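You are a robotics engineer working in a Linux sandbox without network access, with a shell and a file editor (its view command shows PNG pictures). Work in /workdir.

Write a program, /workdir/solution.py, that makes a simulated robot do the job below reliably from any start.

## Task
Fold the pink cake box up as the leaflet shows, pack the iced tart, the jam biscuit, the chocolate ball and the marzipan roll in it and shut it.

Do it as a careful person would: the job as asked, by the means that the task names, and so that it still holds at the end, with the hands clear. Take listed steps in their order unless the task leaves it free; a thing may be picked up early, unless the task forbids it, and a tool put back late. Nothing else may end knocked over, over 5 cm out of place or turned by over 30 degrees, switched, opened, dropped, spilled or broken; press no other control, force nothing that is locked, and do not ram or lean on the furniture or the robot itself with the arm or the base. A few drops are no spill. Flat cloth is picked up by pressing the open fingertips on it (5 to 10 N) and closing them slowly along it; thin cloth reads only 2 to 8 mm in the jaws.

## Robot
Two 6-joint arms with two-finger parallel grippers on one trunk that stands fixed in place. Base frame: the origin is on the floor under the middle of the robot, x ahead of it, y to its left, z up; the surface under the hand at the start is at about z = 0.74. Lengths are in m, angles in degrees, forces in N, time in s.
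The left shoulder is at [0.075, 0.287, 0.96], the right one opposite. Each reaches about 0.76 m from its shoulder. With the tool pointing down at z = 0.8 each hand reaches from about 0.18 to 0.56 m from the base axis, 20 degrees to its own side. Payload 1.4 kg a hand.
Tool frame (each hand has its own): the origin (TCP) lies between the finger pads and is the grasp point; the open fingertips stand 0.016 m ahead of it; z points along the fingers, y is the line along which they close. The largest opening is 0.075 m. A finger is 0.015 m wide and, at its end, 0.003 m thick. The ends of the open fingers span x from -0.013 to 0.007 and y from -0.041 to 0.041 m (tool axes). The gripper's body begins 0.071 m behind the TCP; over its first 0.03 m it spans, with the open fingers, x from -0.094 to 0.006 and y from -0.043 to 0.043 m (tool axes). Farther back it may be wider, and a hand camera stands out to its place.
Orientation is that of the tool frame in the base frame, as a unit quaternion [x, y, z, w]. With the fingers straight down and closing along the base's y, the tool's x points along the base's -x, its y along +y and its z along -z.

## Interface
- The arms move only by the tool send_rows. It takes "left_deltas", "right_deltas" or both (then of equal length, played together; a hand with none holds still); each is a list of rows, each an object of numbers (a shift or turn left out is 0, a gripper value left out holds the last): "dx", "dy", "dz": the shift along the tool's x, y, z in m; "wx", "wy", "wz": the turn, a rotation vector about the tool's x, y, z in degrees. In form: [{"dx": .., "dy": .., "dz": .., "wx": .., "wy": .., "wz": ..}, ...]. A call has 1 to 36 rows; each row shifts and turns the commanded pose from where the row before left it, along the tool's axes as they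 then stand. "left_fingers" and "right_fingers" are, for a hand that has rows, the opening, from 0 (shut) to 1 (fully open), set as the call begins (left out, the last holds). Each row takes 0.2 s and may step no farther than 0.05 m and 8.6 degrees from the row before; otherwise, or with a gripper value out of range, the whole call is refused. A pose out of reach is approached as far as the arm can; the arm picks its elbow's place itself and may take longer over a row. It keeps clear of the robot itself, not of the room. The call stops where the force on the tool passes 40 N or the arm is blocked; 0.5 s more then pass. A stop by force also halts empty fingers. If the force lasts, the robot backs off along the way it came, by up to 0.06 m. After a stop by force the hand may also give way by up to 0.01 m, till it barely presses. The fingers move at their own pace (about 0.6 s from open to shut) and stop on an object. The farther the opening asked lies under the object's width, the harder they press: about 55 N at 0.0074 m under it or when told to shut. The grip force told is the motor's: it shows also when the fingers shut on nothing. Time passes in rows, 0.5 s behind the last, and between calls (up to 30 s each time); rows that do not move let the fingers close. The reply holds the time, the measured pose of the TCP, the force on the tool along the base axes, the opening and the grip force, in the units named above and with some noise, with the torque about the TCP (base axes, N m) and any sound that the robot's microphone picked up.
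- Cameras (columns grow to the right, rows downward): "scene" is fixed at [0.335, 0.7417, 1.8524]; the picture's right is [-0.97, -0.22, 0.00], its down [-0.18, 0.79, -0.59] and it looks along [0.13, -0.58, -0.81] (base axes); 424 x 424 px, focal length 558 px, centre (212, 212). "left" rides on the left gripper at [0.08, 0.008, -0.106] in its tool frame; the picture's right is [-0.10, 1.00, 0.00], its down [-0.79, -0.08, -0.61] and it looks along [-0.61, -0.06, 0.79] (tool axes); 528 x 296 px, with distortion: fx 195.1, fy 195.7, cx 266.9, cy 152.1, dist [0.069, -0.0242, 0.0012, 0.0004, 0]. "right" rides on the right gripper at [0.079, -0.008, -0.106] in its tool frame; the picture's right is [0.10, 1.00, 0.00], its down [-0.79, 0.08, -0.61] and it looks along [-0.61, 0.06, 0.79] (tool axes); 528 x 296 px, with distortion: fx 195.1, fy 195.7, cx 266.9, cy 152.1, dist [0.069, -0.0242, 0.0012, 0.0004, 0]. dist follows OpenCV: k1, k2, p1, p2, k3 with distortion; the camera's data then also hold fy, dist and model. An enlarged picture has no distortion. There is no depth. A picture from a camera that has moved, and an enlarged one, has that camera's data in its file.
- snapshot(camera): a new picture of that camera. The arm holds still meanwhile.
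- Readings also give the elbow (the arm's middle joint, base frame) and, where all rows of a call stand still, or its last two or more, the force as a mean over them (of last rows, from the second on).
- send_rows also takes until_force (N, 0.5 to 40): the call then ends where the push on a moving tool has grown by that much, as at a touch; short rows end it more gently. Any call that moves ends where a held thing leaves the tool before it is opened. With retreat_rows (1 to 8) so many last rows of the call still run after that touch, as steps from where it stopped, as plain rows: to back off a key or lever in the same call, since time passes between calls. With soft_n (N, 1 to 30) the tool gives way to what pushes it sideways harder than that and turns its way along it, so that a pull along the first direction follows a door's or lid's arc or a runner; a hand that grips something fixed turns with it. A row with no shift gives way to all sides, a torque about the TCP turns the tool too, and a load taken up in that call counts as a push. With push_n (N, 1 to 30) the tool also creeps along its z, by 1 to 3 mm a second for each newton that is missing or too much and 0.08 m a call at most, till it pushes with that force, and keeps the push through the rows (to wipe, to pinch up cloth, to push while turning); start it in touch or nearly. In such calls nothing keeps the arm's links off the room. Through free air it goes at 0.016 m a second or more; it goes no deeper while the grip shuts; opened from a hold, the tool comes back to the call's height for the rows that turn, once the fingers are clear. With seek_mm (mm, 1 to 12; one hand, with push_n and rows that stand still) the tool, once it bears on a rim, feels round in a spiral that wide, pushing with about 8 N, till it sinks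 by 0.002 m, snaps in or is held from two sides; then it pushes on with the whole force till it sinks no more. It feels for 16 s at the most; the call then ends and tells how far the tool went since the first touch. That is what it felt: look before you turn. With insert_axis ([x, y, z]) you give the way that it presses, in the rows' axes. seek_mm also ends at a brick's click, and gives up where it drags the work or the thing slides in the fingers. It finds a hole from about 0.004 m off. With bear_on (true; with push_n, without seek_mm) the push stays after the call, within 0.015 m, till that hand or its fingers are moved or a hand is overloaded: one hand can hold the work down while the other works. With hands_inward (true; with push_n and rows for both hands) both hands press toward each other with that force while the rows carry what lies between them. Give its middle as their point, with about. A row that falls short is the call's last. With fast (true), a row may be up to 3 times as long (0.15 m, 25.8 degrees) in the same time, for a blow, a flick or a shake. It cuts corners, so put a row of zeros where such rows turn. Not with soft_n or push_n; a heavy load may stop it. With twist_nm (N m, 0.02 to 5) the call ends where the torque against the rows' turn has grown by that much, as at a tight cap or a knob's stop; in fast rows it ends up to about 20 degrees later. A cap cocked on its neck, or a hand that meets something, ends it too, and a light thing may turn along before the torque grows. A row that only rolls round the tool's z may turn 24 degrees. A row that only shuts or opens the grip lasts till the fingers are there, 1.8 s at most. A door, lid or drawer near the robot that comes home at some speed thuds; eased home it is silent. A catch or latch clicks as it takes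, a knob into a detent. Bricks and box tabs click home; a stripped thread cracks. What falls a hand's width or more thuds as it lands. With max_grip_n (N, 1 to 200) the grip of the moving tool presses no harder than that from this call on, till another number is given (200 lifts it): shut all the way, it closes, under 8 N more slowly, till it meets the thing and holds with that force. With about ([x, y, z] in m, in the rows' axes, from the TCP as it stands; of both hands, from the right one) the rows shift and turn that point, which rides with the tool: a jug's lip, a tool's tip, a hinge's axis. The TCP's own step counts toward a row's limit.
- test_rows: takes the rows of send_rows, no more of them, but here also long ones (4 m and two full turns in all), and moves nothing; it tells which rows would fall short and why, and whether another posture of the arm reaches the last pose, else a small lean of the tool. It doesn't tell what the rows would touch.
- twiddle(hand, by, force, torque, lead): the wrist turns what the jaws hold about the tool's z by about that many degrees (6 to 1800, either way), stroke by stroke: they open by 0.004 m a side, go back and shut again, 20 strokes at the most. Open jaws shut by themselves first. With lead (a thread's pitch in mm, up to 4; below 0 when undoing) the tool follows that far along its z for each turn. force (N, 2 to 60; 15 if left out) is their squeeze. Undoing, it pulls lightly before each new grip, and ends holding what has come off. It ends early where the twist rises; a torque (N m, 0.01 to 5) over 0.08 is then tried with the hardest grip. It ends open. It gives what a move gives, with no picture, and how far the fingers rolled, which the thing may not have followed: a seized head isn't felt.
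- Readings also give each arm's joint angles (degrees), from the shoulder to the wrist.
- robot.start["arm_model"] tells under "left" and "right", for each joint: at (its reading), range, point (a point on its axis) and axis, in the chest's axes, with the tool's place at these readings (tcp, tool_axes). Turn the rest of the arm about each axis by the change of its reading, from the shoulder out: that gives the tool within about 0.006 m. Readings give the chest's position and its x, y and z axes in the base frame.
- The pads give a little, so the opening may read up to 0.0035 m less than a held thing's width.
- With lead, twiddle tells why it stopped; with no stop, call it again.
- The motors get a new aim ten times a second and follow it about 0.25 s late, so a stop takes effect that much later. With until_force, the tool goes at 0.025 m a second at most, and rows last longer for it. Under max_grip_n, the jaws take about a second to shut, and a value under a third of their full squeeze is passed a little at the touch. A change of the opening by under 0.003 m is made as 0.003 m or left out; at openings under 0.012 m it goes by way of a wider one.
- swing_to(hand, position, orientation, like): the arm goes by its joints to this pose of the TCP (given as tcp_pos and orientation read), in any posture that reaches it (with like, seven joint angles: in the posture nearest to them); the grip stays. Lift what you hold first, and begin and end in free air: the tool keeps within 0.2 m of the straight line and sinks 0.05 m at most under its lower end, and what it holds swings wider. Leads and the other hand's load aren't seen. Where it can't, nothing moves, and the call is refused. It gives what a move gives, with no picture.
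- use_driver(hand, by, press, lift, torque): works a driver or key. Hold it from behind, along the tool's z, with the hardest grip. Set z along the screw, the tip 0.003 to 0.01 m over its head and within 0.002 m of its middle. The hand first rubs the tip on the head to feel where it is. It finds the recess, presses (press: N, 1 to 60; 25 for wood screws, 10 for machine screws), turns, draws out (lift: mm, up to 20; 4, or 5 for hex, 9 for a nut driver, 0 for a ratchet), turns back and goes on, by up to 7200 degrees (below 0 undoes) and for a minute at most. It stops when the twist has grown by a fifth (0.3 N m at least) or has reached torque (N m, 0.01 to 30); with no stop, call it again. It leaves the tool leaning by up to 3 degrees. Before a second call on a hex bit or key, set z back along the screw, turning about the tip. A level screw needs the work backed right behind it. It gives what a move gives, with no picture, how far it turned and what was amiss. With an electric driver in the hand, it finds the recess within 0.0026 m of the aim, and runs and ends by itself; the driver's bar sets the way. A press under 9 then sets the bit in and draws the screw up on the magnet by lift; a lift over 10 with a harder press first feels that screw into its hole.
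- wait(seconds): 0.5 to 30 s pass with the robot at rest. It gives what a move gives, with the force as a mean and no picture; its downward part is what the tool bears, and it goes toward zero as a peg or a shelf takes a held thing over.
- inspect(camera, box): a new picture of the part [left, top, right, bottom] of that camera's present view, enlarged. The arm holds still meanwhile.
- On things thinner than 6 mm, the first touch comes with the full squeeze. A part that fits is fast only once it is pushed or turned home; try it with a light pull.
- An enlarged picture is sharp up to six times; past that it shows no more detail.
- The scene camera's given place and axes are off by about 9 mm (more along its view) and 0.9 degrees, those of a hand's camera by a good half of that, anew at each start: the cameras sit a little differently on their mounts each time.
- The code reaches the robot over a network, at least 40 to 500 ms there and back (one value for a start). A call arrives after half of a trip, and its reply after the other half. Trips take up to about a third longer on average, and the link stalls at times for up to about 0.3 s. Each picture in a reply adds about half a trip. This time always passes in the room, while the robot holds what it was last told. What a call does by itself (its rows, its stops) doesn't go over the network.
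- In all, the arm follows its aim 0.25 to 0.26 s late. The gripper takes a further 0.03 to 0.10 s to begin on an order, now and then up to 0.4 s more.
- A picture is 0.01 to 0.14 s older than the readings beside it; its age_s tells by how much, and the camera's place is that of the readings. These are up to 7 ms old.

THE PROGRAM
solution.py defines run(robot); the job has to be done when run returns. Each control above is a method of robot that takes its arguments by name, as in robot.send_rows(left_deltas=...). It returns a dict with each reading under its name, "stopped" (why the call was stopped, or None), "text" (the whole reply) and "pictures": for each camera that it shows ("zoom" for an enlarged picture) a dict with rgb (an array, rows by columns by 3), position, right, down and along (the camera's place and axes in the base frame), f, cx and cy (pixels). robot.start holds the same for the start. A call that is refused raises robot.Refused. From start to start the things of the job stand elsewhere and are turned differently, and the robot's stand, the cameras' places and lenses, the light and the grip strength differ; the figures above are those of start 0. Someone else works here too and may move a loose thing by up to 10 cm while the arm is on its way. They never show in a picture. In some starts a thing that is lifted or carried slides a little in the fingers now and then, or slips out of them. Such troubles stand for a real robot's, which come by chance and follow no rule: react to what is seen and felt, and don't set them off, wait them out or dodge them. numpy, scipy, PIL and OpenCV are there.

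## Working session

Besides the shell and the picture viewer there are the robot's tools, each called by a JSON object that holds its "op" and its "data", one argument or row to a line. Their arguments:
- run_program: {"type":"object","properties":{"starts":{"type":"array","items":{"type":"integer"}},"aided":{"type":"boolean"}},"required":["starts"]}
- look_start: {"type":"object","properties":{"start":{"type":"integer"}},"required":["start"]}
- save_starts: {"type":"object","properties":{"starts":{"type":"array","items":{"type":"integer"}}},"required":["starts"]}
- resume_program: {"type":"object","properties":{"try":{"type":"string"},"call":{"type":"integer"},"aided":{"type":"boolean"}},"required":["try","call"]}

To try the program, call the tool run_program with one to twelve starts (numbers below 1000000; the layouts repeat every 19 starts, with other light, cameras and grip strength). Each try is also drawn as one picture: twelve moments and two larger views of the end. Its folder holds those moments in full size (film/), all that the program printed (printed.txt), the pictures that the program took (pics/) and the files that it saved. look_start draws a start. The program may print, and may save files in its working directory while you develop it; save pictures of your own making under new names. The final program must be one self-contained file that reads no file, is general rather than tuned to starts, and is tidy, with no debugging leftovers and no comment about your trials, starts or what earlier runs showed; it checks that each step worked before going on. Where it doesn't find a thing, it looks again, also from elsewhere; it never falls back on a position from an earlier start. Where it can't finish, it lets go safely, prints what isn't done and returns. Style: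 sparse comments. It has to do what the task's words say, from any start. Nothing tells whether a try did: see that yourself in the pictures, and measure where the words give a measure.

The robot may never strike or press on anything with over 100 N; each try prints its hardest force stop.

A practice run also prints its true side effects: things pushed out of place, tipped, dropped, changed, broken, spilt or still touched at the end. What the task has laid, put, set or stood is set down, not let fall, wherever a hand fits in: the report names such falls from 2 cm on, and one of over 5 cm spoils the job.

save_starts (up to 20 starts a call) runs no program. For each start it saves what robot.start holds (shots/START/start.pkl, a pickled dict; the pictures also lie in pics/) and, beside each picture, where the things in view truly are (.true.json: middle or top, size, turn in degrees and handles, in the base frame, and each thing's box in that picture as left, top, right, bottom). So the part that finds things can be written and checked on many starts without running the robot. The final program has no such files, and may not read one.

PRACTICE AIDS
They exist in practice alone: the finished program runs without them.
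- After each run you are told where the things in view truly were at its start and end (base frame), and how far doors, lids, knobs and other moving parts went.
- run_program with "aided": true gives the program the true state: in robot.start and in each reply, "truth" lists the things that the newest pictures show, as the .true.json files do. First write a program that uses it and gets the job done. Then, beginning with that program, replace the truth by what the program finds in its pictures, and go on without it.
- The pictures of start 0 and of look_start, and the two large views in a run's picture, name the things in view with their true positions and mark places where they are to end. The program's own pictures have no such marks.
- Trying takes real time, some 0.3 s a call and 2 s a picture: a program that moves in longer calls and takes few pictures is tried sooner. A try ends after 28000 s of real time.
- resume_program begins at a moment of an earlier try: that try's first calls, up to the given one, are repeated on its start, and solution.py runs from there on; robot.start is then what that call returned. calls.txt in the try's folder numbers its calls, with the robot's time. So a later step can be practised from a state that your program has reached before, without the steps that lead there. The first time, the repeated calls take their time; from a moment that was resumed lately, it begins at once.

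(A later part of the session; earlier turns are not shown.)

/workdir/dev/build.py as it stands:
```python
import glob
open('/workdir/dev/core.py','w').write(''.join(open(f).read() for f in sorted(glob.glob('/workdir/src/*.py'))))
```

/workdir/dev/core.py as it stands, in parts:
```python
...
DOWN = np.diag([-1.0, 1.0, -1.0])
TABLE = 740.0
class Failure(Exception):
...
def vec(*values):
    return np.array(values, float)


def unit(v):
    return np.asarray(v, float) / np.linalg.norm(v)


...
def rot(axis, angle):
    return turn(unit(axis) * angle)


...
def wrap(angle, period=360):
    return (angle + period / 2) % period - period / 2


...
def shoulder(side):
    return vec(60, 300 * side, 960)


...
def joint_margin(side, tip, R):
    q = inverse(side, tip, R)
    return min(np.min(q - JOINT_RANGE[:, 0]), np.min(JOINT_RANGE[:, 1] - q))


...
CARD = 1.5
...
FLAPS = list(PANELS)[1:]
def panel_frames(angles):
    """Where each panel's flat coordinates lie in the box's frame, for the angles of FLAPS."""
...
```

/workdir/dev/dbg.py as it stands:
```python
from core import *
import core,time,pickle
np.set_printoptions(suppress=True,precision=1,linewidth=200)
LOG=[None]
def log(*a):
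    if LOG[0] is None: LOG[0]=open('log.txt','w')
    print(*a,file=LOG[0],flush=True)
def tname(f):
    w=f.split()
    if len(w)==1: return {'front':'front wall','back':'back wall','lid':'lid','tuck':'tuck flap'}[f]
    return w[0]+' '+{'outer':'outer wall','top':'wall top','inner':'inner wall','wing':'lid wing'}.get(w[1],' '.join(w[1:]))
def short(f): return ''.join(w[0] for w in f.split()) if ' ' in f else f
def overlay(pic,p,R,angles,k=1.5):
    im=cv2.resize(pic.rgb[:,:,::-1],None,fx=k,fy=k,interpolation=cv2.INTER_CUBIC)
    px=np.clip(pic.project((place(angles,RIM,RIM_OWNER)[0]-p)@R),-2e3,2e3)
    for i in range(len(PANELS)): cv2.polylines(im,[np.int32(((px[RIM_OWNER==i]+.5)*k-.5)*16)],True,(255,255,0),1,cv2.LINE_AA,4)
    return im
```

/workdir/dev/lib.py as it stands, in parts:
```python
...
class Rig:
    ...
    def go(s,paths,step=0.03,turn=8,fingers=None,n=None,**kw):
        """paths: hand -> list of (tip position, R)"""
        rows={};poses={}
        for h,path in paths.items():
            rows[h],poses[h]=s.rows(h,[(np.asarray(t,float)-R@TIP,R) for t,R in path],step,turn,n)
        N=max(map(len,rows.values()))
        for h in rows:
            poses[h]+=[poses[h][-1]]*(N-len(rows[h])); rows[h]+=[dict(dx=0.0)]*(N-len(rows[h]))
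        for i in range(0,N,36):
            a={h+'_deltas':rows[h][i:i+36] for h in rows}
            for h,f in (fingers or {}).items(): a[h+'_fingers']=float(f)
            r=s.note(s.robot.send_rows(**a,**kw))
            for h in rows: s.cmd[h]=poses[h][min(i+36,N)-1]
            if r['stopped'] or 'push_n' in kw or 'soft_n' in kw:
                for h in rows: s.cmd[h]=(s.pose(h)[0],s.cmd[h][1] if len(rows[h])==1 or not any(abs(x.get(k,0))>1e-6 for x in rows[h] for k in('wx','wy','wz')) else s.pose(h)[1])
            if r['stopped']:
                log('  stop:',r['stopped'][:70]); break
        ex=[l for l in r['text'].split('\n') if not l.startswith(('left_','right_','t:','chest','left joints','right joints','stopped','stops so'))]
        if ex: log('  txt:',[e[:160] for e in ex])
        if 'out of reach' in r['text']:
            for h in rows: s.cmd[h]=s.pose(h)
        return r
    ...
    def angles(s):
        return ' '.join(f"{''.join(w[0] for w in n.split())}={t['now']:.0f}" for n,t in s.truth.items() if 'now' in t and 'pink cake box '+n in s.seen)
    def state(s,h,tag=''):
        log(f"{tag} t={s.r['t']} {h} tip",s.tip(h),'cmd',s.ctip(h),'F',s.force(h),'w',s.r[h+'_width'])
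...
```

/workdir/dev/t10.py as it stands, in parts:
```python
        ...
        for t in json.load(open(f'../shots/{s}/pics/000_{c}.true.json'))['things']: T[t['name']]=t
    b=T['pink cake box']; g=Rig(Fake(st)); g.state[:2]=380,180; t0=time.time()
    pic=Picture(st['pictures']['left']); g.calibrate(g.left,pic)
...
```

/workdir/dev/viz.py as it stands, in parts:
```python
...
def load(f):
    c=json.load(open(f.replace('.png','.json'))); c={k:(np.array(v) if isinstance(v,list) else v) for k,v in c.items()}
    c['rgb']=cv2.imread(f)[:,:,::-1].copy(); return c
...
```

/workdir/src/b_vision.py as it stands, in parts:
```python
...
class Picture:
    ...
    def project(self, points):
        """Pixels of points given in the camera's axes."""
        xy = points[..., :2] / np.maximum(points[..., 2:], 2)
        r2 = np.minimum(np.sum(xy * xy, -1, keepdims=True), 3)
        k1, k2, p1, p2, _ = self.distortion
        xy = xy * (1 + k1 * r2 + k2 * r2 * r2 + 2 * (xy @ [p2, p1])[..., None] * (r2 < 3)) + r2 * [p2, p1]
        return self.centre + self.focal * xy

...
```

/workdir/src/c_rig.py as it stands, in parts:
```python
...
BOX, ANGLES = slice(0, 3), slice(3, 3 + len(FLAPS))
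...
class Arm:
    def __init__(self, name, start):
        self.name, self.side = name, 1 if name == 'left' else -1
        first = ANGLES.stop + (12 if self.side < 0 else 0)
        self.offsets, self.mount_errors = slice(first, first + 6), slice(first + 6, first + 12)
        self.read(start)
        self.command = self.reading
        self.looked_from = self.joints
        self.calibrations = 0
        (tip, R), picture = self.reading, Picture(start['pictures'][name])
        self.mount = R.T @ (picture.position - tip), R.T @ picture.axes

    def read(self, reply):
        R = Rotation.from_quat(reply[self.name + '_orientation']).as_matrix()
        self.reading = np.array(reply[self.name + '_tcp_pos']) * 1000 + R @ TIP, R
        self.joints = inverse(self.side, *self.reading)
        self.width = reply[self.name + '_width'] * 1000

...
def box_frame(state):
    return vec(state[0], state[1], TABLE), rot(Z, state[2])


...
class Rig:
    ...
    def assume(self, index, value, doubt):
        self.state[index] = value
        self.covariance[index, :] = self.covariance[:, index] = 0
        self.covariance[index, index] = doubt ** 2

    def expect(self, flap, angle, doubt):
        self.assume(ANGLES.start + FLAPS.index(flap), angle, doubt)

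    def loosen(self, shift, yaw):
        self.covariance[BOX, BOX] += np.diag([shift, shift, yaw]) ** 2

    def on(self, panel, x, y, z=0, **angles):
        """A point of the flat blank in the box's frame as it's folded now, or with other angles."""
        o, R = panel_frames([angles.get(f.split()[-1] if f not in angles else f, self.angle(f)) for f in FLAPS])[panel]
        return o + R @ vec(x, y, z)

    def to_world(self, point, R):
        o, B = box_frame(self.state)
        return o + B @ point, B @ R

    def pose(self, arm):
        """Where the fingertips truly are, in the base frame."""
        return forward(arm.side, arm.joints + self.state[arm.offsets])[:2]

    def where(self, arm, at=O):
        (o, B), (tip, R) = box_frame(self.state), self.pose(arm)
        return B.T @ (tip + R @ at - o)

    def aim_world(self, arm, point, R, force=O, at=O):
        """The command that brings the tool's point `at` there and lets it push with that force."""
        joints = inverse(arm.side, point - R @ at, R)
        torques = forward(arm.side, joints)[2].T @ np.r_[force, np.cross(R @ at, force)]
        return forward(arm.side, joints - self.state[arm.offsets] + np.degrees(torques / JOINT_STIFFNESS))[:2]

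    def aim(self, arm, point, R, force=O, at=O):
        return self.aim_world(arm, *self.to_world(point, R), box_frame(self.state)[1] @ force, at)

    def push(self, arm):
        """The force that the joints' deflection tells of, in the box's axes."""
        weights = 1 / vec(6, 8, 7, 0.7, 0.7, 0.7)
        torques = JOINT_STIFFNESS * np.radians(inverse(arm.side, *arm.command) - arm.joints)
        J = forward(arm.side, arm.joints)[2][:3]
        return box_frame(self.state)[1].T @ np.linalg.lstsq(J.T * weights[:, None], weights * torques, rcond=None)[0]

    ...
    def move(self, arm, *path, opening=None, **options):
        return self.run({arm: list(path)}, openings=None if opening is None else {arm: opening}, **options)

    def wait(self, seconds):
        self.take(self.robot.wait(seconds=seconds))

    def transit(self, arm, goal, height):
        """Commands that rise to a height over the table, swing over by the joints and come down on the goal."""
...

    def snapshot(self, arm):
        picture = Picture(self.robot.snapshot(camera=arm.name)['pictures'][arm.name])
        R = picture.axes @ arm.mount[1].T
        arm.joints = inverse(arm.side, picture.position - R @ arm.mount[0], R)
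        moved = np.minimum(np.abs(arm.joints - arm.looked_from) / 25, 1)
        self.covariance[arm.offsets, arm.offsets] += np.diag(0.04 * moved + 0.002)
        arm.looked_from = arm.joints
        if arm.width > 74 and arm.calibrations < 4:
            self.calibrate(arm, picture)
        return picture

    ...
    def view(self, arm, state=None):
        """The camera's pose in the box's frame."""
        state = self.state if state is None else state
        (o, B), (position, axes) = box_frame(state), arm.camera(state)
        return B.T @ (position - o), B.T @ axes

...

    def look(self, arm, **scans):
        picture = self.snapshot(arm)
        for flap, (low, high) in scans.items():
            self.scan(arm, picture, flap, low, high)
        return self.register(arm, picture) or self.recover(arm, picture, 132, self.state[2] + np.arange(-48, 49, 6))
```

```bash
cd /workdir/src; python3 - <<'EOF'
s=open('c_rig.py').read()
s=s.replace("""    def look(self, arm, **scans):
        picture = self.snapshot(arm)
        for flap, (low, high) in scans.items():""","""    def look(self, arm, scans=()):
        picture = self.snapshot(arm)
        for flap, low, high in scans:""")
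a=s.index("    def on(self"); b=s.index("    def to_world")
s=s[:a]+'''    def on(self, panel, point, angles=None):
        """Where a point of the flat blank lies in the box's frame, as it's folded now or with other angles."""
        o, R = panel_frames([(angles or {}).get(flap, self.angle(flap)) for flap in FLAPS])[panel]
        return o + R @ point

'''+s[b:]
open('c_rig.py','w').write(s)
EOF
cat > d_fold.py <<'EOF'
# ---------------------------------------------------------------- folding

def hand(yaw, toward=X, lean=0):
    """Tool axes, fingers down: the camera behind the heading yaw, the tips swung by lean toward a direction."""
    return rot(np.cross(toward, Z), lean) @ rot(Z, yaw) @ DOWN


def pad(R, direction, opening=75):
    """The tool's point at the end of the finger pad that lies toward a direction."""
    return np.sign(R[:, 1] @ direction) * opening / 2 * Y


class Folder(Rig):
    def other(self, arm):
        return self.right if arm is self.left else self.left

    def within_reach(self, arm, R, points, at=O, margin=6):
        """R, leaned away from the shoulder or toward it as far as these points need."""
        o, B = box_frame(self.state)
        outward = B.T @ unit((o + B @ np.mean(points, 0) - shoulder(arm.side)) * [1, 1, 0])
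        for lean in range(0, 51, 2):
            leaned = rot(np.cross(outward, Z), lean) @ R
            if all(joint_margin(arm.side, *self.to_world(p - leaned @ at, leaned)) >= margin for p in points):
                return leaned
        raise Failure(f'the {arm.name} hand cannot reach the box')

    def travel(self, arm, goal, opening, height=110):
        return self.move(arm, *self.transit(arm, goal, height), opening=opening, step=40, swing=8.2)

    def park(self, arm, height=130):
        self.travel(arm, (vec(250, 400 * arm.side, 980), DOWN), 75, height)

    def hover(self, arm, point, R, opening, at=O, height=110, scans=()):
        """Goes to a point by the box and checks from there where the box is."""
        for _ in range(3):
            self.travel(arm, self.aim(arm, point, R, at=at), opening, height)
            if not self.look(arm, scans):
                raise Failure('the box is lost from sight')
            if np.linalg.norm(self.where(arm, at) - point) < 15:
                return

    def pin(self, arm, point, yaw, force=15, height=110):
        """Holds the card down on the table with the shut fingers."""
        R = self.within_reach(arm, hand(yaw), [point])
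        self.hover(arm, point + 70 * Z, R, 75, height=height)
        self.move(arm, self.aim(arm, point + 10 * Z, R), opening=0, step=20)
        self.move(arm, self.aim(arm, point + CARD * Z, R), self.aim(arm, point + CARD * Z, R, -force * Z), step=5)

    def rise(self, arm, height, opening=None):
        tip, R = self.pose(arm)
        self.move(arm, self.aim_world(arm, tip, R), self.aim_world(arm, vec(*tip[:2], TABLE + height), R), opening=opening)

    def slide_box(self, arm, spot, yaw, goals, force=7):
        """Drags the box under the open fingertips through poses (x, y, yaw)."""
        R = self.within_reach(arm, hand(yaw), [spot])
        self.hover(arm, spot + 60 * Z, R, 75)
        self.move(arm, self.aim(arm, spot + 10 * Z, R), step=20)
        self.move(arm, self.aim(arm, spot + CARD * Z, R), self.aim(arm, spot + CARD * Z, R, -force * Z), step=5)
        spot, path, start = self.where(arm) * [1, 1, 0] + CARD * Z, [], self.state[BOX].copy()
        for goal in goals:
            now = self.state[BOX].copy()
            n = int(np.ceil(max(np.linalg.norm(goal[:2] - now[:2]) / 12, abs(goal[2] - now[2]) / 4, 1)))
            for k in range(1, n + 1):
                self.state[BOX] = now + (goal - now) * k / n
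                path.append(self.aim(arm, spot, R, -force * Z))
        self.move(arm, *path)
        self.rise(arm, 70)
        moved = np.abs(self.state[BOX] - start)
        self.loosen(8 + 0.1 * np.hypot(*moved[:2]), 4 + 0.3 * moved[2])
        return self.look(arm)

    def lift_edge(self, arm, flap, edge, outward, R, top, press=4.0, toward=None):
        """Pushes a finger pad against a flat flap's edge and takes the edge up by friction."""
        at = pad(R, outward)
        on_arc = lambda angle: self.on(flap, edge, {flap: angle}) - CARD / 2 * Z
        force = press * (-outward if toward is None else unit((toward - edge) * [1, 1, 0]))
        start = on_arc(0) + 7 * outward
        self.hover(arm, start + 45 * Z, R, 75, at)
        self.move(arm, self.aim(arm, start + 8 * Z, R, at=at), step=15)
        self.look(arm)
        self.move(arm, self.aim(arm, start, R, -3 * Z, at), self.aim(arm, on_arc(0), R, force - 3 * Z, at), step=5)
        self.note('in', arm, at)
        self.move(arm, *[self.aim(arm, on_arc(a), R, force, at) for a in np.arange(0, top + 1, 5)], step=5)
        self.note('up', arm, at)
        self.move(arm, self.aim(arm, on_arc(top) + 12 * outward, R, at=at), self.aim(arm, start + 12 * outward + on_arc(top) * Z, R, at=at))
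        self.expect(flap, 0.58 * top - 8, 15)
        self.loosen(2, 1)
        self.look(arm, [(flap, 0, 60)])
        self.note('rest', arm, at)

    def raise_edge(self, arm, flap, edge, outward, R, top=85, press=2.5, overlap=18):
        """Takes a flap that stands a little off the table by its edge, well up the finger's pad, and stands it up."""
        now = self.angle(flap)
        on_arc = lambda angle: self.on(flap, edge, {flap: angle})
        at = pad(R, outward) - min(overlap, on_arc(now)[2] - 4) * Z
        path = [self.aim(arm, on_arc(now) + 15 * outward, R, at=at)]
        for angle in np.linspace(now, top, 12):
            force = press * min(1, (top - angle) / 30) * unit(on_arc(angle + 180) - on_arc(angle))
            path.append(self.aim(arm, on_arc(angle), R, force, at))
        self.move(arm, *path, step=10)
        self.expect(flap, top, 10)

    def note(self, *a):
        pass

    def fold_front(self):
        arm = self.right
        self.pin(self.left, vec(150, 0, 0), 0)
        edge = vec(-110.5, -50, 0)
        R = self.within_reach(arm, hand(90, X, 5), [edge, edge + 60 * X], pad(hand(90), -X))
        self.lift_edge(arm, 'front', edge, -X, R, 55)
        self.raise_edge(arm, 'front', edge, -X, R)
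        self.note('raised', arm, pad(R, -X))
        spot = vec(-58.5 - 35, -50, -CARD / 2)
        self.move(arm, *[self.aim(arm, self.on('front', spot, {'front': a}), R, at=pad(R, -X)) for a in range(95, 146, 10)], step=10)
        self.wait(8)
        self.note('over', arm, pad(R, -X))
        self.move(arm, *[self.aim(arm, self.on('front', spot, {'front': a}), R, at=pad(R, -X)) for a in range(130, 60, -20)])
        self.rise(arm, 100)
        self.expect('front', 86, 10)
        self.look(arm, [('front', 0, 120)])
        self.note('done', arm)


EOF
cat > /workdir/dev/harness.py <<'EOF'
from dbg import *
import traceback,os
class Wrap:
    def __init__(s,robot): s._r=robot; s.start=robot.start; s.Refused=robot.Refused; s.n=0; s.truth={}; s.seen=[]; s.t=0; s.eat(robot.start)
    def eat(s,r):
        if 'truth' in r:
            s.seen=[t['name'].replace('pink cake box ','') for t in r['truth']]
            for n,t in zip(s.seen,r['truth']): s.truth[n]=t
        s.t=r.get('t',s.t); return r
    def __getattr__(s,k):
        f=getattr(s._r,k)
        def g(**kw):
            s.n+=1; r=s.eat(f(**kw))
            if k not in('snapshot','inspect'):
                ex=[l[:210] for l in r['text'].split('\n') if not l.startswith(('left_','right_','t:','chest','left joints','right joints','stops so','stopped: None','stopped: no'))]
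                if ex: log('  #',s.n,ex)
            return r
        return g
def dev(Base):
    class Dev(Base):
        verbose=True
        def note(s,tag,arm=None,at=O):
            if not s.verbose: return
            r=s.robot
            if arm is not None and r.truth and s.last!=r.n: r.snapshot(camera=arm.name)
            a=' '.join(f"{short(f)}={r.truth[tname(f)]['now']:.0f}({s.angle(f):.0f})" for f in FLAPS if tname(f) in r.seen and (abs(r.truth[tname(f)]['now'])>2 or abs(s.angle(f))>2))
            b=r.truth.get('pink cake box')
            log(f'{r.n} {r.t:.0f}s {tag}',*([arm.name[0],s.where(arm,at),'f',s.push(arm),f'w{arm.width:.0f}'] if arm else []),'|',a,'|',*([np.array([b['centre'][0]*1e3,b['centre'][1]*1e3,wrap(b['yaw']+90)]).astype(int),f"tilt{b['tilt']}"*(b['tilt']>0)] if b else []),np.rint(s.state[BOX]).astype(int))
        last=-1
        def look(s,arm,*a,**k):
            p0=s.where(arm); ok=Base.look(s,arm,*a,**k); s.last=s.robot.n; d=np.linalg.norm(s.where(arm)-p0)
            if not ok or d>6 or s.quality[0]<50: log(f'  look#{s.robot.n} {arm.name[0]} ok={ok} shift {d:.1f} q',s.quality[0],np.round(s.quality[1:],2).tolist())
            os.makedirs('ov',exist_ok=True); cv2.imwrite(f'ov/{s.robot.n:03d}.jpg',overlay(s.pic,*s.view(arm),s.state[ANGLES]))
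            return ok
        def snapshot(s,arm):
            s.pic=Base.snapshot(s,arm); return s.pic
        def ck(s,name):
            d={k:v for k,v in s.__dict__.items() if k not in('robot','pic')}
            pickle.dump((d,s.robot.n,s.robot.truth),open(f'ck_{name}.pkl','wb')); log(f'== ck {name} call {s.robot.n} t {s.robot.t}')
        def film(s,size=450,p=None):
            c=s.scene0; d=(box_frame(s.state)[0]+[0,0,50] if p is None else p)-c.position; u,v=c.project(d@c.axes); r=c.focal[0]*size/2/(d@c.axes[:,2])
            u,v=np.clip([u,v],r,424-r); z=s.robot.inspect(camera='scene',box=[float(x) for x in(u-r,v-r,u+r,v+r)])['pictures']['zoom']
            os.makedirs('ov',exist_ok=True); cv2.imwrite(f'ov/{s.robot.n:03d}z.jpg',z['rgb'][:,:,::-1])
    def make(robot,ck=None):
        w=Wrap(robot)
        if ck is None:
            g=Dev(w); g.scene0=Picture(robot.start['pictures']['scene']); return g
        g=Dev.__new__(Dev); d,w.n,w.truth=pickle.load(open(ck,'rb')); g.__dict__.update(d); g.robot=w; return g
    return make
def guard(f):
    def run(robot):
        try: f(robot)
        except Exception: log(traceback.format_exc()[-700:])
    return run
EOF
cd /workdir; python3 dev/build.py; cat > solution.py <<'EOF'
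import sys; sys.path.insert(0,'/workdir/dev')
from harness import *
@guard
def run(robot):
    g=dev(Folder)(robot); L,R=g.left,g.right
    t=g.robot.truth['pink cake box']
    for i,v in enumerate((t['centre'][0]*1000,t['centre'][1]*1000,t['yaw']+90)): g.assume(i,v,(8,8,2)[i])
    g.park(R)
    for goal in (vec(375,210,-20),vec(375,210,0)):
        g.slide_box(L,vec(0,117,0),90,[goal]); g.note('slid',L)
    g.ck('placed')
    g.fold_front(); g.film(); g.ck('front')
EOF
```

```text
(no output)
```

{"op": "run_program", "data": {
  "starts": [0],
  "aided": true
}}

```text
start 0: the program ran to its end; ended at 57 s after 42 calls; force stops 0; side effects: cakebox lid is still touched; picture: runs/018_start0/film.png
truly, at the start (base frame, m): pink cake box middle [0.407, 0.15, 0.741], turned -84.0 degrees; iced tart middle [0.486, -0.153, 0.756], turned -41.0 degrees; pink cake box inside top [0.411, 0.15, 0.742], turned -84.0 degrees; jam biscuit middle [0.558, -0.216, 0.756], turned -41.0 degrees; chocolate ball middle [0.407, -0.244, 0.759], turned -41.0 degrees; marzipan roll middle [0.48, -0.307, 0.756], turned -35.0 degrees; cake sheet middle [0.483, -0.23, 0.744], turned -41.0 degrees; pink cake box front wall middle [0.323, 0.141, 0.741], turned to 0.0 degrees (shut 90.0, open 0.0); pink cake box right front ear middle [0.337, 0.028, 0.741], turned to -0.0 degrees (shut 90.0, open 0.0); pink cake box left front ear middle [0.312, 0.254, 0.741], turned to -0.0 degrees (shut 90.0, open 0.0); pink cake box right inner wall middle [0.426, -0.022, 0.741], turned to 0.0 degrees (shut 90.0, open 0.0); pink cake box right outer wall middle [0.42, 0.034, 0.741], turned to -0.0 degrees (shut 90.0, open 0.0); pink cake box right wall top middle [0.423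, 0.005, 0.741], turned to 0.0 degrees (shut 90.0, open 0.0); pink cake box left outer wall middle [0.394, 0.266, 0.741], turned to -0.0 degrees (shut 90.0, open 0.0); pink cake box left wall top middle [0.391, 0.294, 0.741], turned to 0.0 degrees (shut 90.0, open 0.0); pink cake box back wall middle [0.491, 0.159, 0.741], turned to -0.0 degrees (shut 90.0, open 0.0)
truly, at the end (base frame, m): pink cake box middle [0.388, 0.209, 0.741], turned -91.0 degrees; iced tart middle [0.486, -0.153, 0.756], turned -41.0 degrees; pink cake box inside top [0.392, 0.209, 0.742], turned -91.0 degrees; jam biscuit middle [0.558, -0.216, 0.756], turned -41.0 degrees; chocolate ball middle [0.407, -0.244, 0.759], turned -41.0 degrees; marzipan roll middle [0.48, -0.307, 0.756], turned -35.0 degrees; pink cake box lid middle [0.556, 0.205, 0.741], turned to 0.0 degrees (shut 90.0, open 0.0); pink cake box back wall middle [0.473, 0.207, 0.741], turned to -0.0 degrees (shut 90.0, open 0.0); pink cake box tuck flap middle [0.636, 0.204, 0.741], turned to 0.2 degrees (shut 90.0, open 0.0); pink cake box right lid wing middle [0.556, 0.104, 0.741], turned to 0.2 degrees (shut 90.0, open 0.0); pink cake box left lid wing middle [0.56, 0.307, 0.741], turned to 0.2 degrees (shut 90.0, open 0.0); pink cake box right back ear middle [0.469, 0.093, 0.741], turned to 0.1 degrees (shut 90.0, open 0.0); pink cake box left back ear middle [0.473, 0.321, 0.741], turned to 0.1 degrees (shut 90.0, open 0.0); pink cake box right wall top middle [0.385, 0.063, 0.741], turned to 0.0 degrees (shut 90.0, open 0.0); pink cake box right inner wall middle [0.385, 0.036, 0.741], turned to 0.0 degrees (shut 90.0, open 0.0); pink cake box right outer wall middle [0.386, 0.092, 0.741], turned to -0.0 degrees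 (shut 90.0, open 0.0)
truly, parts that move: pink cake box front wall turns from 90 (shut) to 0 (open) degrees: 0 at the start, 0 to 0.1 on the way, 0.1 at the end; pink cake box right front ear turns from 90 (shut) to 0 (open) degrees: -0 at the start, -0 to -0 on the way, -0 at the end; pink cake box left front ear turns from 90 (shut) to 0 (open) degrees: -0 at the start, -0 to -0 on the way, 0 at the end; pink cake box right inner wall turns from 90 (shut) to 0 (open) degrees: 0 at the start, 0 to 0 on the way, 0 at the end; pink cake box right outer wall turns from 90 (shut) to 0 (open) degrees: -0 at the start, -0 to -0 on the way, -0 at the end; pink cake box right wall top turns from 90 (shut) to 0 (open) degrees: 0 at the start, 0 to 0 on the way, 0 at the end; pink cake box left outer wall turns from 90 (shut) to 0 (open) degrees: -0 at the start, -0 to 0.1 on the way, 0.1 at the end; pink cake box left wall top turns from 90 (shut) to 0 (open) degrees: 0 at the start, 0 to 0.3 on the way, 0.3 at the end
```

```bash
cd /workdir; ls runs | tail -1; cat runs/$(ls runs | tail -1)/log.txt
```

```text
018_start0
  look#8 l ok=True shift 43.3 q 134 [0.0, 0.01]
8 12s slid l [ 14.4 138.4  66.8] f [-0.1  0.8  1.4] w75 |  | [408 175   1]  [389 169   0]
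  look#10 l ok=True shift 7.9 q 60 [0.01, 0.02]
  look#15 l ok=True shift 10.0 q 119 [0.0, 0.01]
15 22s slid l [-11.4 117.8  70.5] f [-0.2  0.9  1.2] w75 |  | [388 209  -1]  [374 198  -4]
== ck placed call 15 t 21.7
  look#17 l ok=True shift 7.3 q 142 [0.0, 0.0]
  # 20 ['right hand out of reach, approached as far as the arm can: row 18 (row 18: the arm would meet the other arm; short by 0.005 m and 1.0 degrees)']
  look#21 r ok=True shift 17.5 q 250 [0.0, 0.0]
  # 22 ['right hand out of reach, approached as far as the arm can: row 1 (row 1: the arm would meet the other arm; short by 0.03 m and 4.0 degrees)']
  # 24 ['right hand out of reach, approached as far as the arm can: row 1 (row 1: the arm would meet the other arm; short by 0.031 m and 4.0 degrees)']
  # 26 ['right hand out of reach, approached as far as the arm can: row 1 (row 1: the arm would meet the other arm; short by 0.015 m and 1.0 degrees)']
  # 28 ['right hand out of reach, approached as far as the arm can: row 1 (row 1: the arm would meet the other arm; short by 0.006 m and 0.0 degrees)']
29 40s in r [ -48.6 -141.8  139.2] f [0. 0. 0.] w75 |  | [388 209  -1]  [387 211  -1]
  # 30 ['right hand out of reach, approached as far as the arm can: row 1 (row 1: the arm would meet the other arm; short by 0.005 m and 0.0 degrees)']
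31 42s up r [ -48.6 -141.8  139.2] f [0. 0. 0.] w75 |  | [388 209  -1]  [387 211  -1]
  # 32 ['right hand out of reach, approached as far as the arm can: row 1 (row 1: the arm would meet the other arm; short by 0.026 m and 3.0 degrees)']
33 43s rest r [ -48.9 -142.3  138.8] f [-0.1  0.   0.2] w75 |  | [388 209  -1]  [388 211  -1]
  # 34 ['right hand out of reach, approached as far as the arm can: row 1 (row 1: the arm would meet the other arm; short by 0.009 m and 1.0 degrees)']
35 44s raised r [ -48.7 -141.7  139.2] f [0. 0. 0.] w75 |  | [388 209  -1]  [388 211  -1]
  # 36 ['right hand out of reach, approached as far as the arm can: row 1 (row 1: the arm would meet the other arm; short by 0.009 m and 1.0 degrees)']
38 54s over r [ -48.6 -141.7  139.2] f [-0.1 -0.1  0.1] w75 |  | [388 209  -1]  [388 211  -1]
  # 39 ['right hand out of reach, approached as far as the arm can: row 1 (row 1: the arm would meet the other arm; short by 0.025 m and 3.0 degrees)']
  # 40 ['right hand out of reach, approached as far as the arm can: row 2 (row 2: the arm would meet the other arm; short by 0.022 m and 0.0 degrees)']
41 56s done r [ -13.6 -154.2  144.1] f [-0.1  0.1  0.1] w75 |  | [388 209  -1]  [388 211  -1]
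== ck front call 42 t 56.0
```

```bash
cd /workdir; ls; ls src dev; wc -l src/*.py dev/*.py; cat src/a_geometry.py
```

```text
dev
lay.py
lay2.py
mont.py
pics
runs
shots
solution.py
src
start0
tmp
dev:
__pycache__
build.py
core.py
dbg.py
harness.py
kin.py
lib.py
ortho.py
t1.py
t10.py
t11.py
t2.py
t3.py
t4.py
t5.py
t6.py
t7.py
t8.py
t9.py
vis.py
viz.py

src:
a_geometry.py
b_vision.py
c_rig.py
d_fold.py
   176 src/a_geometry.py
   164 src/b_vision.py
   257 src/c_rig.py
   124 src/d_fold.py
     2 dev/build.py
   721 dev/core.py
    17 dev/dbg.py
    54 dev/harness.py
    55 dev/kin.py
   213 dev/lib.py
    24 dev/ortho.py
    11 dev/t1.py
    16 dev/t10.py
    12 dev/t11.py
    13 dev/t2.py
    11 dev/t3.py
     8 dev/t4.py
    16 dev/t5.py
     8 dev/t6.py
    22 dev/t7.py
    18 dev/t8.py
    20 dev/t9.py
   120 dev/vis.py
    29 dev/viz.py
  2111 total
"""Folds the roll-end cake box, packs the four cakes and shuts it. Lengths are in mm, angles in degrees."""
import cv2
import numpy as np
from scipy.ndimage import gaussian_filter1d, map_coordinates
from scipy.spatial.transform import Rotation

X, Y, Z = np.eye(3)
O = np.zeros(3)
DOWN = np.diag([-1.0, 1.0, -1.0])
TABLE = 740.0


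class Failure(Exception):
    pass


def vec(*values):
    return np.array(values, float)


def unit(v):
    return np.asarray(v, float) / np.linalg.norm(v)


def turn(rotvec):
    return cv2.Rodrigues(np.radians(np.asarray(rotvec, float)))[0]


def rot(axis, angle):
    return turn(unit(axis) * angle)


def rotvec(R):
    return np.degrees(Rotation.from_matrix(R).as_rotvec())


def heading(angle):
    return rot(Z, angle) @ X


def bearing(v):
    return np.degrees(np.arctan2(v[1], v[0]))


def wrap(angle, period=360):
    return (angle + period / 2) % period - period / 2


# ---------------------------------------------------------------- arm kinematics; a pose is (fingertips, tool axes)

TIP = vec(0, 0, 16)
JOINT_RANGE = np.array([[-148, 173], [-88, 118], [25, 175], [-88, 88], [2, 178], [-118, 118]], float)
JOINT_STIFFNESS = vec(80, 80, 80, 10, 10, 10) * 1000
UPPER_ARM, FOREARM, ELBOW_BEND = 264.0, 252.3, np.radians(13.77)


def shoulder(side):
    return vec(60, 300 * side, 960)


def inverse(side, tip, R):
    wrist = tip - 43.8 * R[:, 0] - 182.4 * R[:, 2] - shoulder(side)
    out = heading(bearing(wrist))
    z = R[:, 2]
    pitch = np.arctan2(z @ out, z[2]) % (2 * np.pi)
    r, h = wrist @ out - 20 - 74 * np.sin(pitch), wrist[2] - 74 * np.cos(pitch)
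    c = (r * r + h * h - UPPER_ARM ** 2 - FOREARM ** 2) / (2 * UPPER_ARM * FOREARM)
    elbow = np.arccos(np.clip(c, -1, 1))
    q2 = np.arctan2(r, h) - np.arctan2(FOREARM * np.sin(elbow), UPPER_ARM + FOREARM * np.cos(elbow))
    q3 = elbow + ELBOW_BEND
    x = out * np.cos(pitch) - Z * np.sin(pitch)
    roll = np.arctan2(np.cross(x, R[:, 0]) @ z, x @ R[:, 0])
    lean = np.arcsin(np.clip(z @ np.cross(Z, out), -1, 1))
    return np.degrees([-side * np.arctan2(out[1], out[0]), q2, q3, pitch - q2 - q3,
                       np.pi / 2 + side * lean, -side * roll])


def forward(side, joints):
    """The pose and its Jacobian (per radian)."""
    q = np.radians(joints)
    out = heading(-side * joints[0])
    across = np.cross(Z, out)
    link = lambda a: out * np.sin(a) + Z * np.cos(a)
    pitch = q[1] + q[2] + q[3]
    p2 = shoulder(side) + 20 * out
    p3 = p2 + UPPER_ARM * link(q[1])
    p4 = p3 + FOREARM * link(q[1] + q[2] - ELBOW_BEND)
    p5 = p4 + 74 * link(pitch)
    lean = side * (q[4] - np.pi / 2)
    x0, z = link(pitch + np.pi / 2), link(pitch) * np.cos(lean) + across * np.sin(lean)
    x = rot(z, -side * joints[5]) @ x0
    tip = p5 + 43.8 * x + 182.4 * z
    axes = np.array([-side * Z, across, across, across, -side * x0, -side * z])
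    arms = tip - np.array([shoulder(side), p2, p3, p4, p5, p5])
    return tip, np.c_[x, np.cross(z, x), z], np.c_[np.cross(axes, arms), axes].T


def joint_margin(side, tip, R):
    q = inverse(side, tip, R)
    return min(np.min(q - JOINT_RANGE[:, 0]), np.min(JOINT_RANGE[:, 1] - q))


# ---------------------------------------------------------------- the box; x points to the lid, y to the left

CARD = 1.5
HALF_DEPTH, HALF_WIDTH, HEIGHT = 58.5, 90.8, 52.0
EAR = [(60, 88.5), (60, 138.5), (64.5, 142.5), (93, 142.5), (106.5, 118), (109, 88.5)]
WING = [(112.5, 82.4), (114.5, 91), (120, 100), (133, 112), (146, 120), (158, 125.5), (202.5, 125.5), (217.5, 82.4)]


def mirrored(half):
    return half + [(x, -y) for x, y in half[::-1]]


def scaled(outline, sx, sy):
    return [(x * sx, y * sy) for x, y in outline]


# Each panel: its parent, a point on its crease, the crease's axis and its outline on the flat blank.
PANELS = {
    'floor': (None, O, X, mirrored([(-58.5, 90.8), (58.5, 90.8)])),
    'front': ('floor', -58.5 * X, Y, mirrored([(-100.2, 3), (-103, 7.4), (-110.5, 10.5), (-110.5, 88.5), (-58.5, 88.5)])),
    'back': ('floor', 58.5 * X, -Y, mirrored([(58.5, 88.5), (110.7, 88.5)])),
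    'lid': ('back', 110.7 * X, -Y, mirrored([(110.7, 82.4), (223.5, 82.4)])),
    'tuck': ('lid', 223.5 * X, -Y, mirrored([(223.5, 78), (247, 78), (256, 76), (263, 71), (267.5, 64), (269.5, 55)])),
}
for _name, _s in (('left', 1), ('right', -1)):
    for _part, _parent, _y, _outline in (
            ('outer', 'floor', 90.8, [(-58.5, 90.8), (-58.5, 142.8), (58.5, 142.8), (58.5, 90.8)]),
            ('top', _name + ' outer', 142.8, [(-55.5, 142.8), (-55.5, 147.6), (55.5, 147.6), (55.5, 142.8)]),
            ('inner', _name + ' top', 147.6, [(-55.5, 147.6), (-52.7, 197.2), (52.7, 197.2), (55.5, 147.6)]),
            ('front ear', 'front', 88.5, scaled(EAR, -1, 1)),
            ('back ear', 'back', 88.5, EAR),
            ('wing', 'lid', 82.4, WING)):
        PANELS[f'{_name} {_part}'] = (_parent, _y * _s * Y, _s * X, scaled(_outline, 1, _s))
FLAPS = list(PANELS)[1:]


def panel_frames(angles):
    """Where each panel's flat coordinates lie in the box's frame, for the angles of FLAPS."""
    frames = {'floor': (CARD / 2 * Z, np.eye(3))}
    for name, angle in zip(FLAPS, angles):
        parent, point, axis, _ = PANELS[name]
        (o, R), Q = frames[parent], turn(axis * angle)
        frames[name] = (o + R @ (point - Q @ point), R @ Q)
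    return frames


def rim_points(step):
    points, tangents, owners = [], [], []
    for i, (_, _, _, outline) in enumerate(PANELS.values()):
        corners = np.c_[outline, np.zeros(len(outline))]
        for a, b in zip(corners, np.roll(corners, -1, 0)):
            n = int(np.ceil(np.linalg.norm(b - a) / step))
            points += [a + (b - a) * k / n for k in range(n)]
            tangents += [(b - a) / n] * n
            owners += [i] * n
    return np.array(points), np.array(tangents), np.array(owners)


def face_points(step):
    grid = np.mgrid[-110:270:step, -192:197:step].reshape(2, -1).T.astype(float)
    inside = [(x, y, 0, i) for i, panel in enumerate(PANELS.values()) for x, y in grid
              if cv2.pointPolygonTest(np.float32(panel[3]), (x, y), True) > 1]
    return np.array(inside)[:, :3], np.array(inside)[:, 3].astype(int)


RIM, RIM_STEP, RIM_OWNER = rim_points(5)
FACE, FACE_OWNER = face_points(16)


def place(angles, points, owners):
    origins, axes = map(np.array, zip(*panel_frames(angles).values()))
    return origins[owners] + np.einsum('nij,nj->ni', axes[owners], points), axes[owners]
```

```bash
cd /workdir; cat src/b_vision.py
```

```text
# ---------------------------------------------------------------- pictures

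class Picture:
    def __init__(self, data):
        self.rgb = np.asarray(data['rgb'])
        self.position = np.array(data['position']) * 1000
        self.axes = Rotation.from_matrix(np.c_[data['right'], data['down'], data['along']]).as_matrix()
        self.focal = vec(data['f'], data.get('fy', data['f']))
        self.centre = vec(data['cx'], data['cy']) - 0.5
        self.distortion = np.array(data.get('dist', [0] * 5), float)
        self.smooth = cv2.GaussianBlur(self.rgb.astype(np.float32), (0, 0), 0.7)
        logs = np.log(self.smooth + 8)
        self.pinkness = 0.6 * logs[..., 0] + logs[..., 2] - 1.6 * logs[..., 1]
        self.brightness = self.smooth.max(2)
        self.dark = self.brightness < 0.45 * np.percentile(self.brightness, 75)
        reddish = (logs[..., 0] > logs[..., 1] + 0.15) & (self.brightness > 45)
        candidates = self.pinkness[reddish & (self.pinkness > 0.12) & (self.brightness > 90)]
        self.pinkness -= np.median(candidates) if len(candidates) > 500 else 0.25
        self.pink = reddish & (self.pinkness > -0.11)
        self.evidence = np.where(self.pink, 1, np.where(self.dark, 0, -1)).astype(np.int8)

    def project(self, points):
        """Pixels of points given in the camera's axes."""
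        xy = points[..., :2] / np.maximum(points[..., 2:], 2)
        r2 = np.minimum(np.sum(xy * xy, -1, keepdims=True), 3)
        k1, k2, p1, p2, _ = self.distortion
        xy = xy * (1 + k1 * r2 + k2 * r2 * r2 + 2 * (xy @ [p2, p1])[..., None] * (r2 < 3)) + r2 * [p2, p1]
        return self.centre + self.focal * xy

    def rays(self, pixels):
        K = np.array([[self.focal[0], 0, self.centre[0]], [0, self.focal[1], self.centre[1]], [0, 0, 1]])
        xy = cv2.undistortPoints(np.asarray(pixels, float).reshape(-1, 1, 2), K, self.distortion).reshape(-1, 2)
        return np.c_[xy, np.ones(len(xy))]

    def holds(self, pixels, border=0):
        return np.all((pixels >= border) & (pixels <= np.array(self.rgb.shape[1::-1]) - 1 - border), -1)

    def lookup(self, image, pixels):
        """The image's value at each pixel, 0 outside of it."""
        inside = self.holds(pixels)
        u, v = np.moveaxis(np.rint(pixels * inside[..., None]).astype(int), -1, 0)
        return image[v, u] * inside

    def silhouette(self, position, axes, angles):
        pixels = self.project((place(angles, RIM, RIM_OWNER)[0] - position) @ axes)
        pixels = np.int32(np.clip(pixels, -2e4, 2e4) * 8)
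        mask = np.zeros(self.rgb.shape[:2], np.uint8)
        for i in range(len(PANELS)):
            cv2.fillPoly(mask, [pixels[RIM_OWNER == i]], 1, shift=3)
        return mask

    def agreement(self, position, axes, angles):
        return int(np.sum(self.evidence * self.silhouette(position, axes, angles)))

    def match_outline(self, position, axes, angles, span):
        """The rim points on the box's silhouette, with the pixel and normal of the pink edge nearest to each."""
        points, frames = place(angles, RIM + RIM_STEP / 2, RIM_OWNER)
        facing = np.sign(np.sum(frames[:, :, 2] * (position - points), 1))[:, None]
        points = points + facing * frames[:, :, 2] * CARD / 2
        pixels = self.project((points - position) @ axes)
        ahead = points + 0.2 * np.einsum('nij,nj->ni', frames, RIM_STEP)
        normals = (self.project((ahead - position) @ axes) - pixels)[:, ::-1] * [-1, 1]
        normals /= np.linalg.norm(normals, axis=1, keepdims=True) + 1e-9
        mask = self.silhouette(position, axes, angles).astype(int)
        side = self.lookup(mask, pixels - 3.5 * normals) - self.lookup(mask, pixels + 3.5 * normals)
        use = np.flatnonzero((side != 0) & self.holds(pixels, 5) & ((points - position) @ axes[:, 2] > 40))
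        pixels, normals = pixels[use], normals[use] * side[use, None]
        offsets = np.arange(-span - 3, span + 3.1, 0.5)
        where = np.moveaxis(pixels[:, None] + offsets[:, None] * normals[:, None], -1, 0)[::-1]
        pinkness = map_coordinates(self.pinkness, where, order=1, mode='nearest')
        brightness = map_coordinates(self.brightness, where, order=1, mode='nearest')
        slope = -2 * gaussian_filter1d(pinkness, 2, order=1, axis=1)
        usable = (np.roll(brightness, -6, 1) > 0.6 * np.roll(brightness, 6, 1)) & (np.roll(pinkness, 6, 1) > -0.13)
        usable[:, :6] = usable[:, -6:] = False
        best = np.argmax(slope * usable * np.exp(-0.35 * (offsets / span) ** 2), 1).clip(1, len(offsets) - 2)
        rows = np.arange(len(use))
        a, b, c = (slope[rows, best + k] for k in (-1, 0, 1))
        shift = offsets[best] + np.clip(0.25 * (a - c) / np.minimum(a - 2 * b + c, -1e-9), -0.5, 0.5)
        found = (b > 0.035) & usable[rows, best]
        local = (RIM + RIM_STEP / 2 + facing * Z * CARD / 2)[use][found]
        return local, RIM_OWNER[use][found], (pixels + shift[:, None] * normals)[found], normals[found]

    def fingertips(self, expected):
        """The pixels where the flanks of the two open fingers meet, or None against a busy background."""
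        grey = cv2.GaussianBlur(self.rgb.astype(np.float32).max(2), (0, 0), 0.5)
        tips = []
        for u0, v0 in np.rint(expected).astype(int):
            patch = grey[v0 - 22:v0 + 45, u0 - 35:u0 + 36]
            finger, ground = np.percentile(patch[-12:], 10), np.median(patch[:15])
            labels = cv2.connectedComponents(np.uint8(patch < finger + 0.45 * (ground - finger)))[1]
            if not labels[-1].any():
                return None
            blob = labels == np.bincount(labels[-1][labels[-1] > 0]).argmax()
            top = np.flatnonzero(blob.any(1))[0]
            if not 2 <= top <= 42:
                return None
            rows, flanks = np.arange(top + 4, top + 20), []
            for row in rows:
                columns = np.flatnonzero(blob[row])
                if columns[0] < 5 or columns[-1] > 65:
                    return None
                for column, way in ((columns[0], -1), (columns[-1], 1)):
                    profile = patch[row, column + way * np.arange(-2, 5)]
                    low, high = min(profile[:3].min(), patch[row, columns].min() + 15), profile[-2:].mean()
                    below = np.flatnonzero(profile[:-1] < (low + high) / 2)
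                    if len(below) == 0 or high - low < 25:
                        return None
                    k = below[-1]
                    part = ((low + high) / 2 - profile[k]) / max(profile[k + 1] - profile[k], 1e-3)
                    flanks.append(column + way * (k - 2 + part))
            flanks = np.reshape(flanks, (-1, 2))
            slopes, starts = np.polyfit(rows, flanks, 1)
            if np.std(rows[:, None] * slopes + starts - flanks, 0).max() > 0.5:
                return None
            row = (7 - (starts[1] - starts[0])) / (slopes[1] - slopes[0])
            tips.append((u0 - 35 + np.mean(slopes * row + starts), v0 - 22 + row))
        return np.array(tips)


def fit_box(picture, position, axes, angles, covariance, spans):
    """Corrects the camera's pose in the box's frame and the flaps' angles, whose joint covariance is given.
    Returns the correction, its covariance and how many rim points agree with it."""
    prior = np.linalg.inv(covariance)
    change, information, inliers = np.zeros(len(prior)), prior, 0
    for span in spans:
        p, R, a = position + change[:3], turn(change[3:6]) @ axes, angles + change[6:]
        local, owners, pixels, normals = picture.match_outline(p, R, a, span)
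        if len(local) < 12:
            return change, np.linalg.inv(information), 0

        def misfit(d):
            points = place(angles + d[6:], local, owners)[0] - position - d[:3]
            return np.sum((picture.project(points @ turn(d[3:6]) @ axes) - pixels) * normals, 1)

        error = misfit(change)
        J = np.array([(misfit(change + 0.01 * e) - error) / 0.01 for e in np.eye(len(prior))]).T
        error, origin = error - J @ change, change
        for k in range(10):
            weights = 0.4 / (1 + ((error + J @ change) / max(0.8, span / 3 * 0.75 ** k)) ** 2)
            information = J.T @ (J * weights[:, None]) + prior
            change = -np.linalg.solve(information, J.T @ (weights * error))
        inliers = int(np.sum(np.abs(misfit(change)) < 1.3))
        if span <= 6 and np.abs(J @ (change - origin)).max() < 0.5:
            break
    return change, np.linalg.inv(information), inliers


def search_box(views, angles, centre, reach, yaws):
    """The box poses (x, y, yaw) around centre that best cover the pink in views of (picture, position, axes)."""
    points = place(angles, FACE, FACE_OWNER)[0]
    shifts = np.mgrid[-reach:reach + 1:12, -reach:reach + 1:12, 0:1].reshape(3, -1).T + vec(*centre[:2], TABLE)
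    best = []
    for yaw in yaws:
        score = 0
        for picture, position, axes in views:
            worth = cv2.GaussianBlur(np.where(picture.evidence < 0, -2, picture.evidence).astype(np.float32), (0, 0), 3)
            seen = np.float32((shifts - position) @ axes)[:, None] + np.float32(points @ rot(Z, yaw).T @ axes)
            score = score + picture.lookup(worth, picture.project(seen)).sum(1)
        best.append((score.max(), *shifts[score.argmax(), :2], yaw))
    best = np.array(best)
    peaks = (best[:, 0] >= np.roll(best[:, 0], 1)) & (best[:, 0] >= np.roll(best[:, 0], -1))
    return best[peaks][np.argsort(-best[peaks, 0])][:3, 1:]
```

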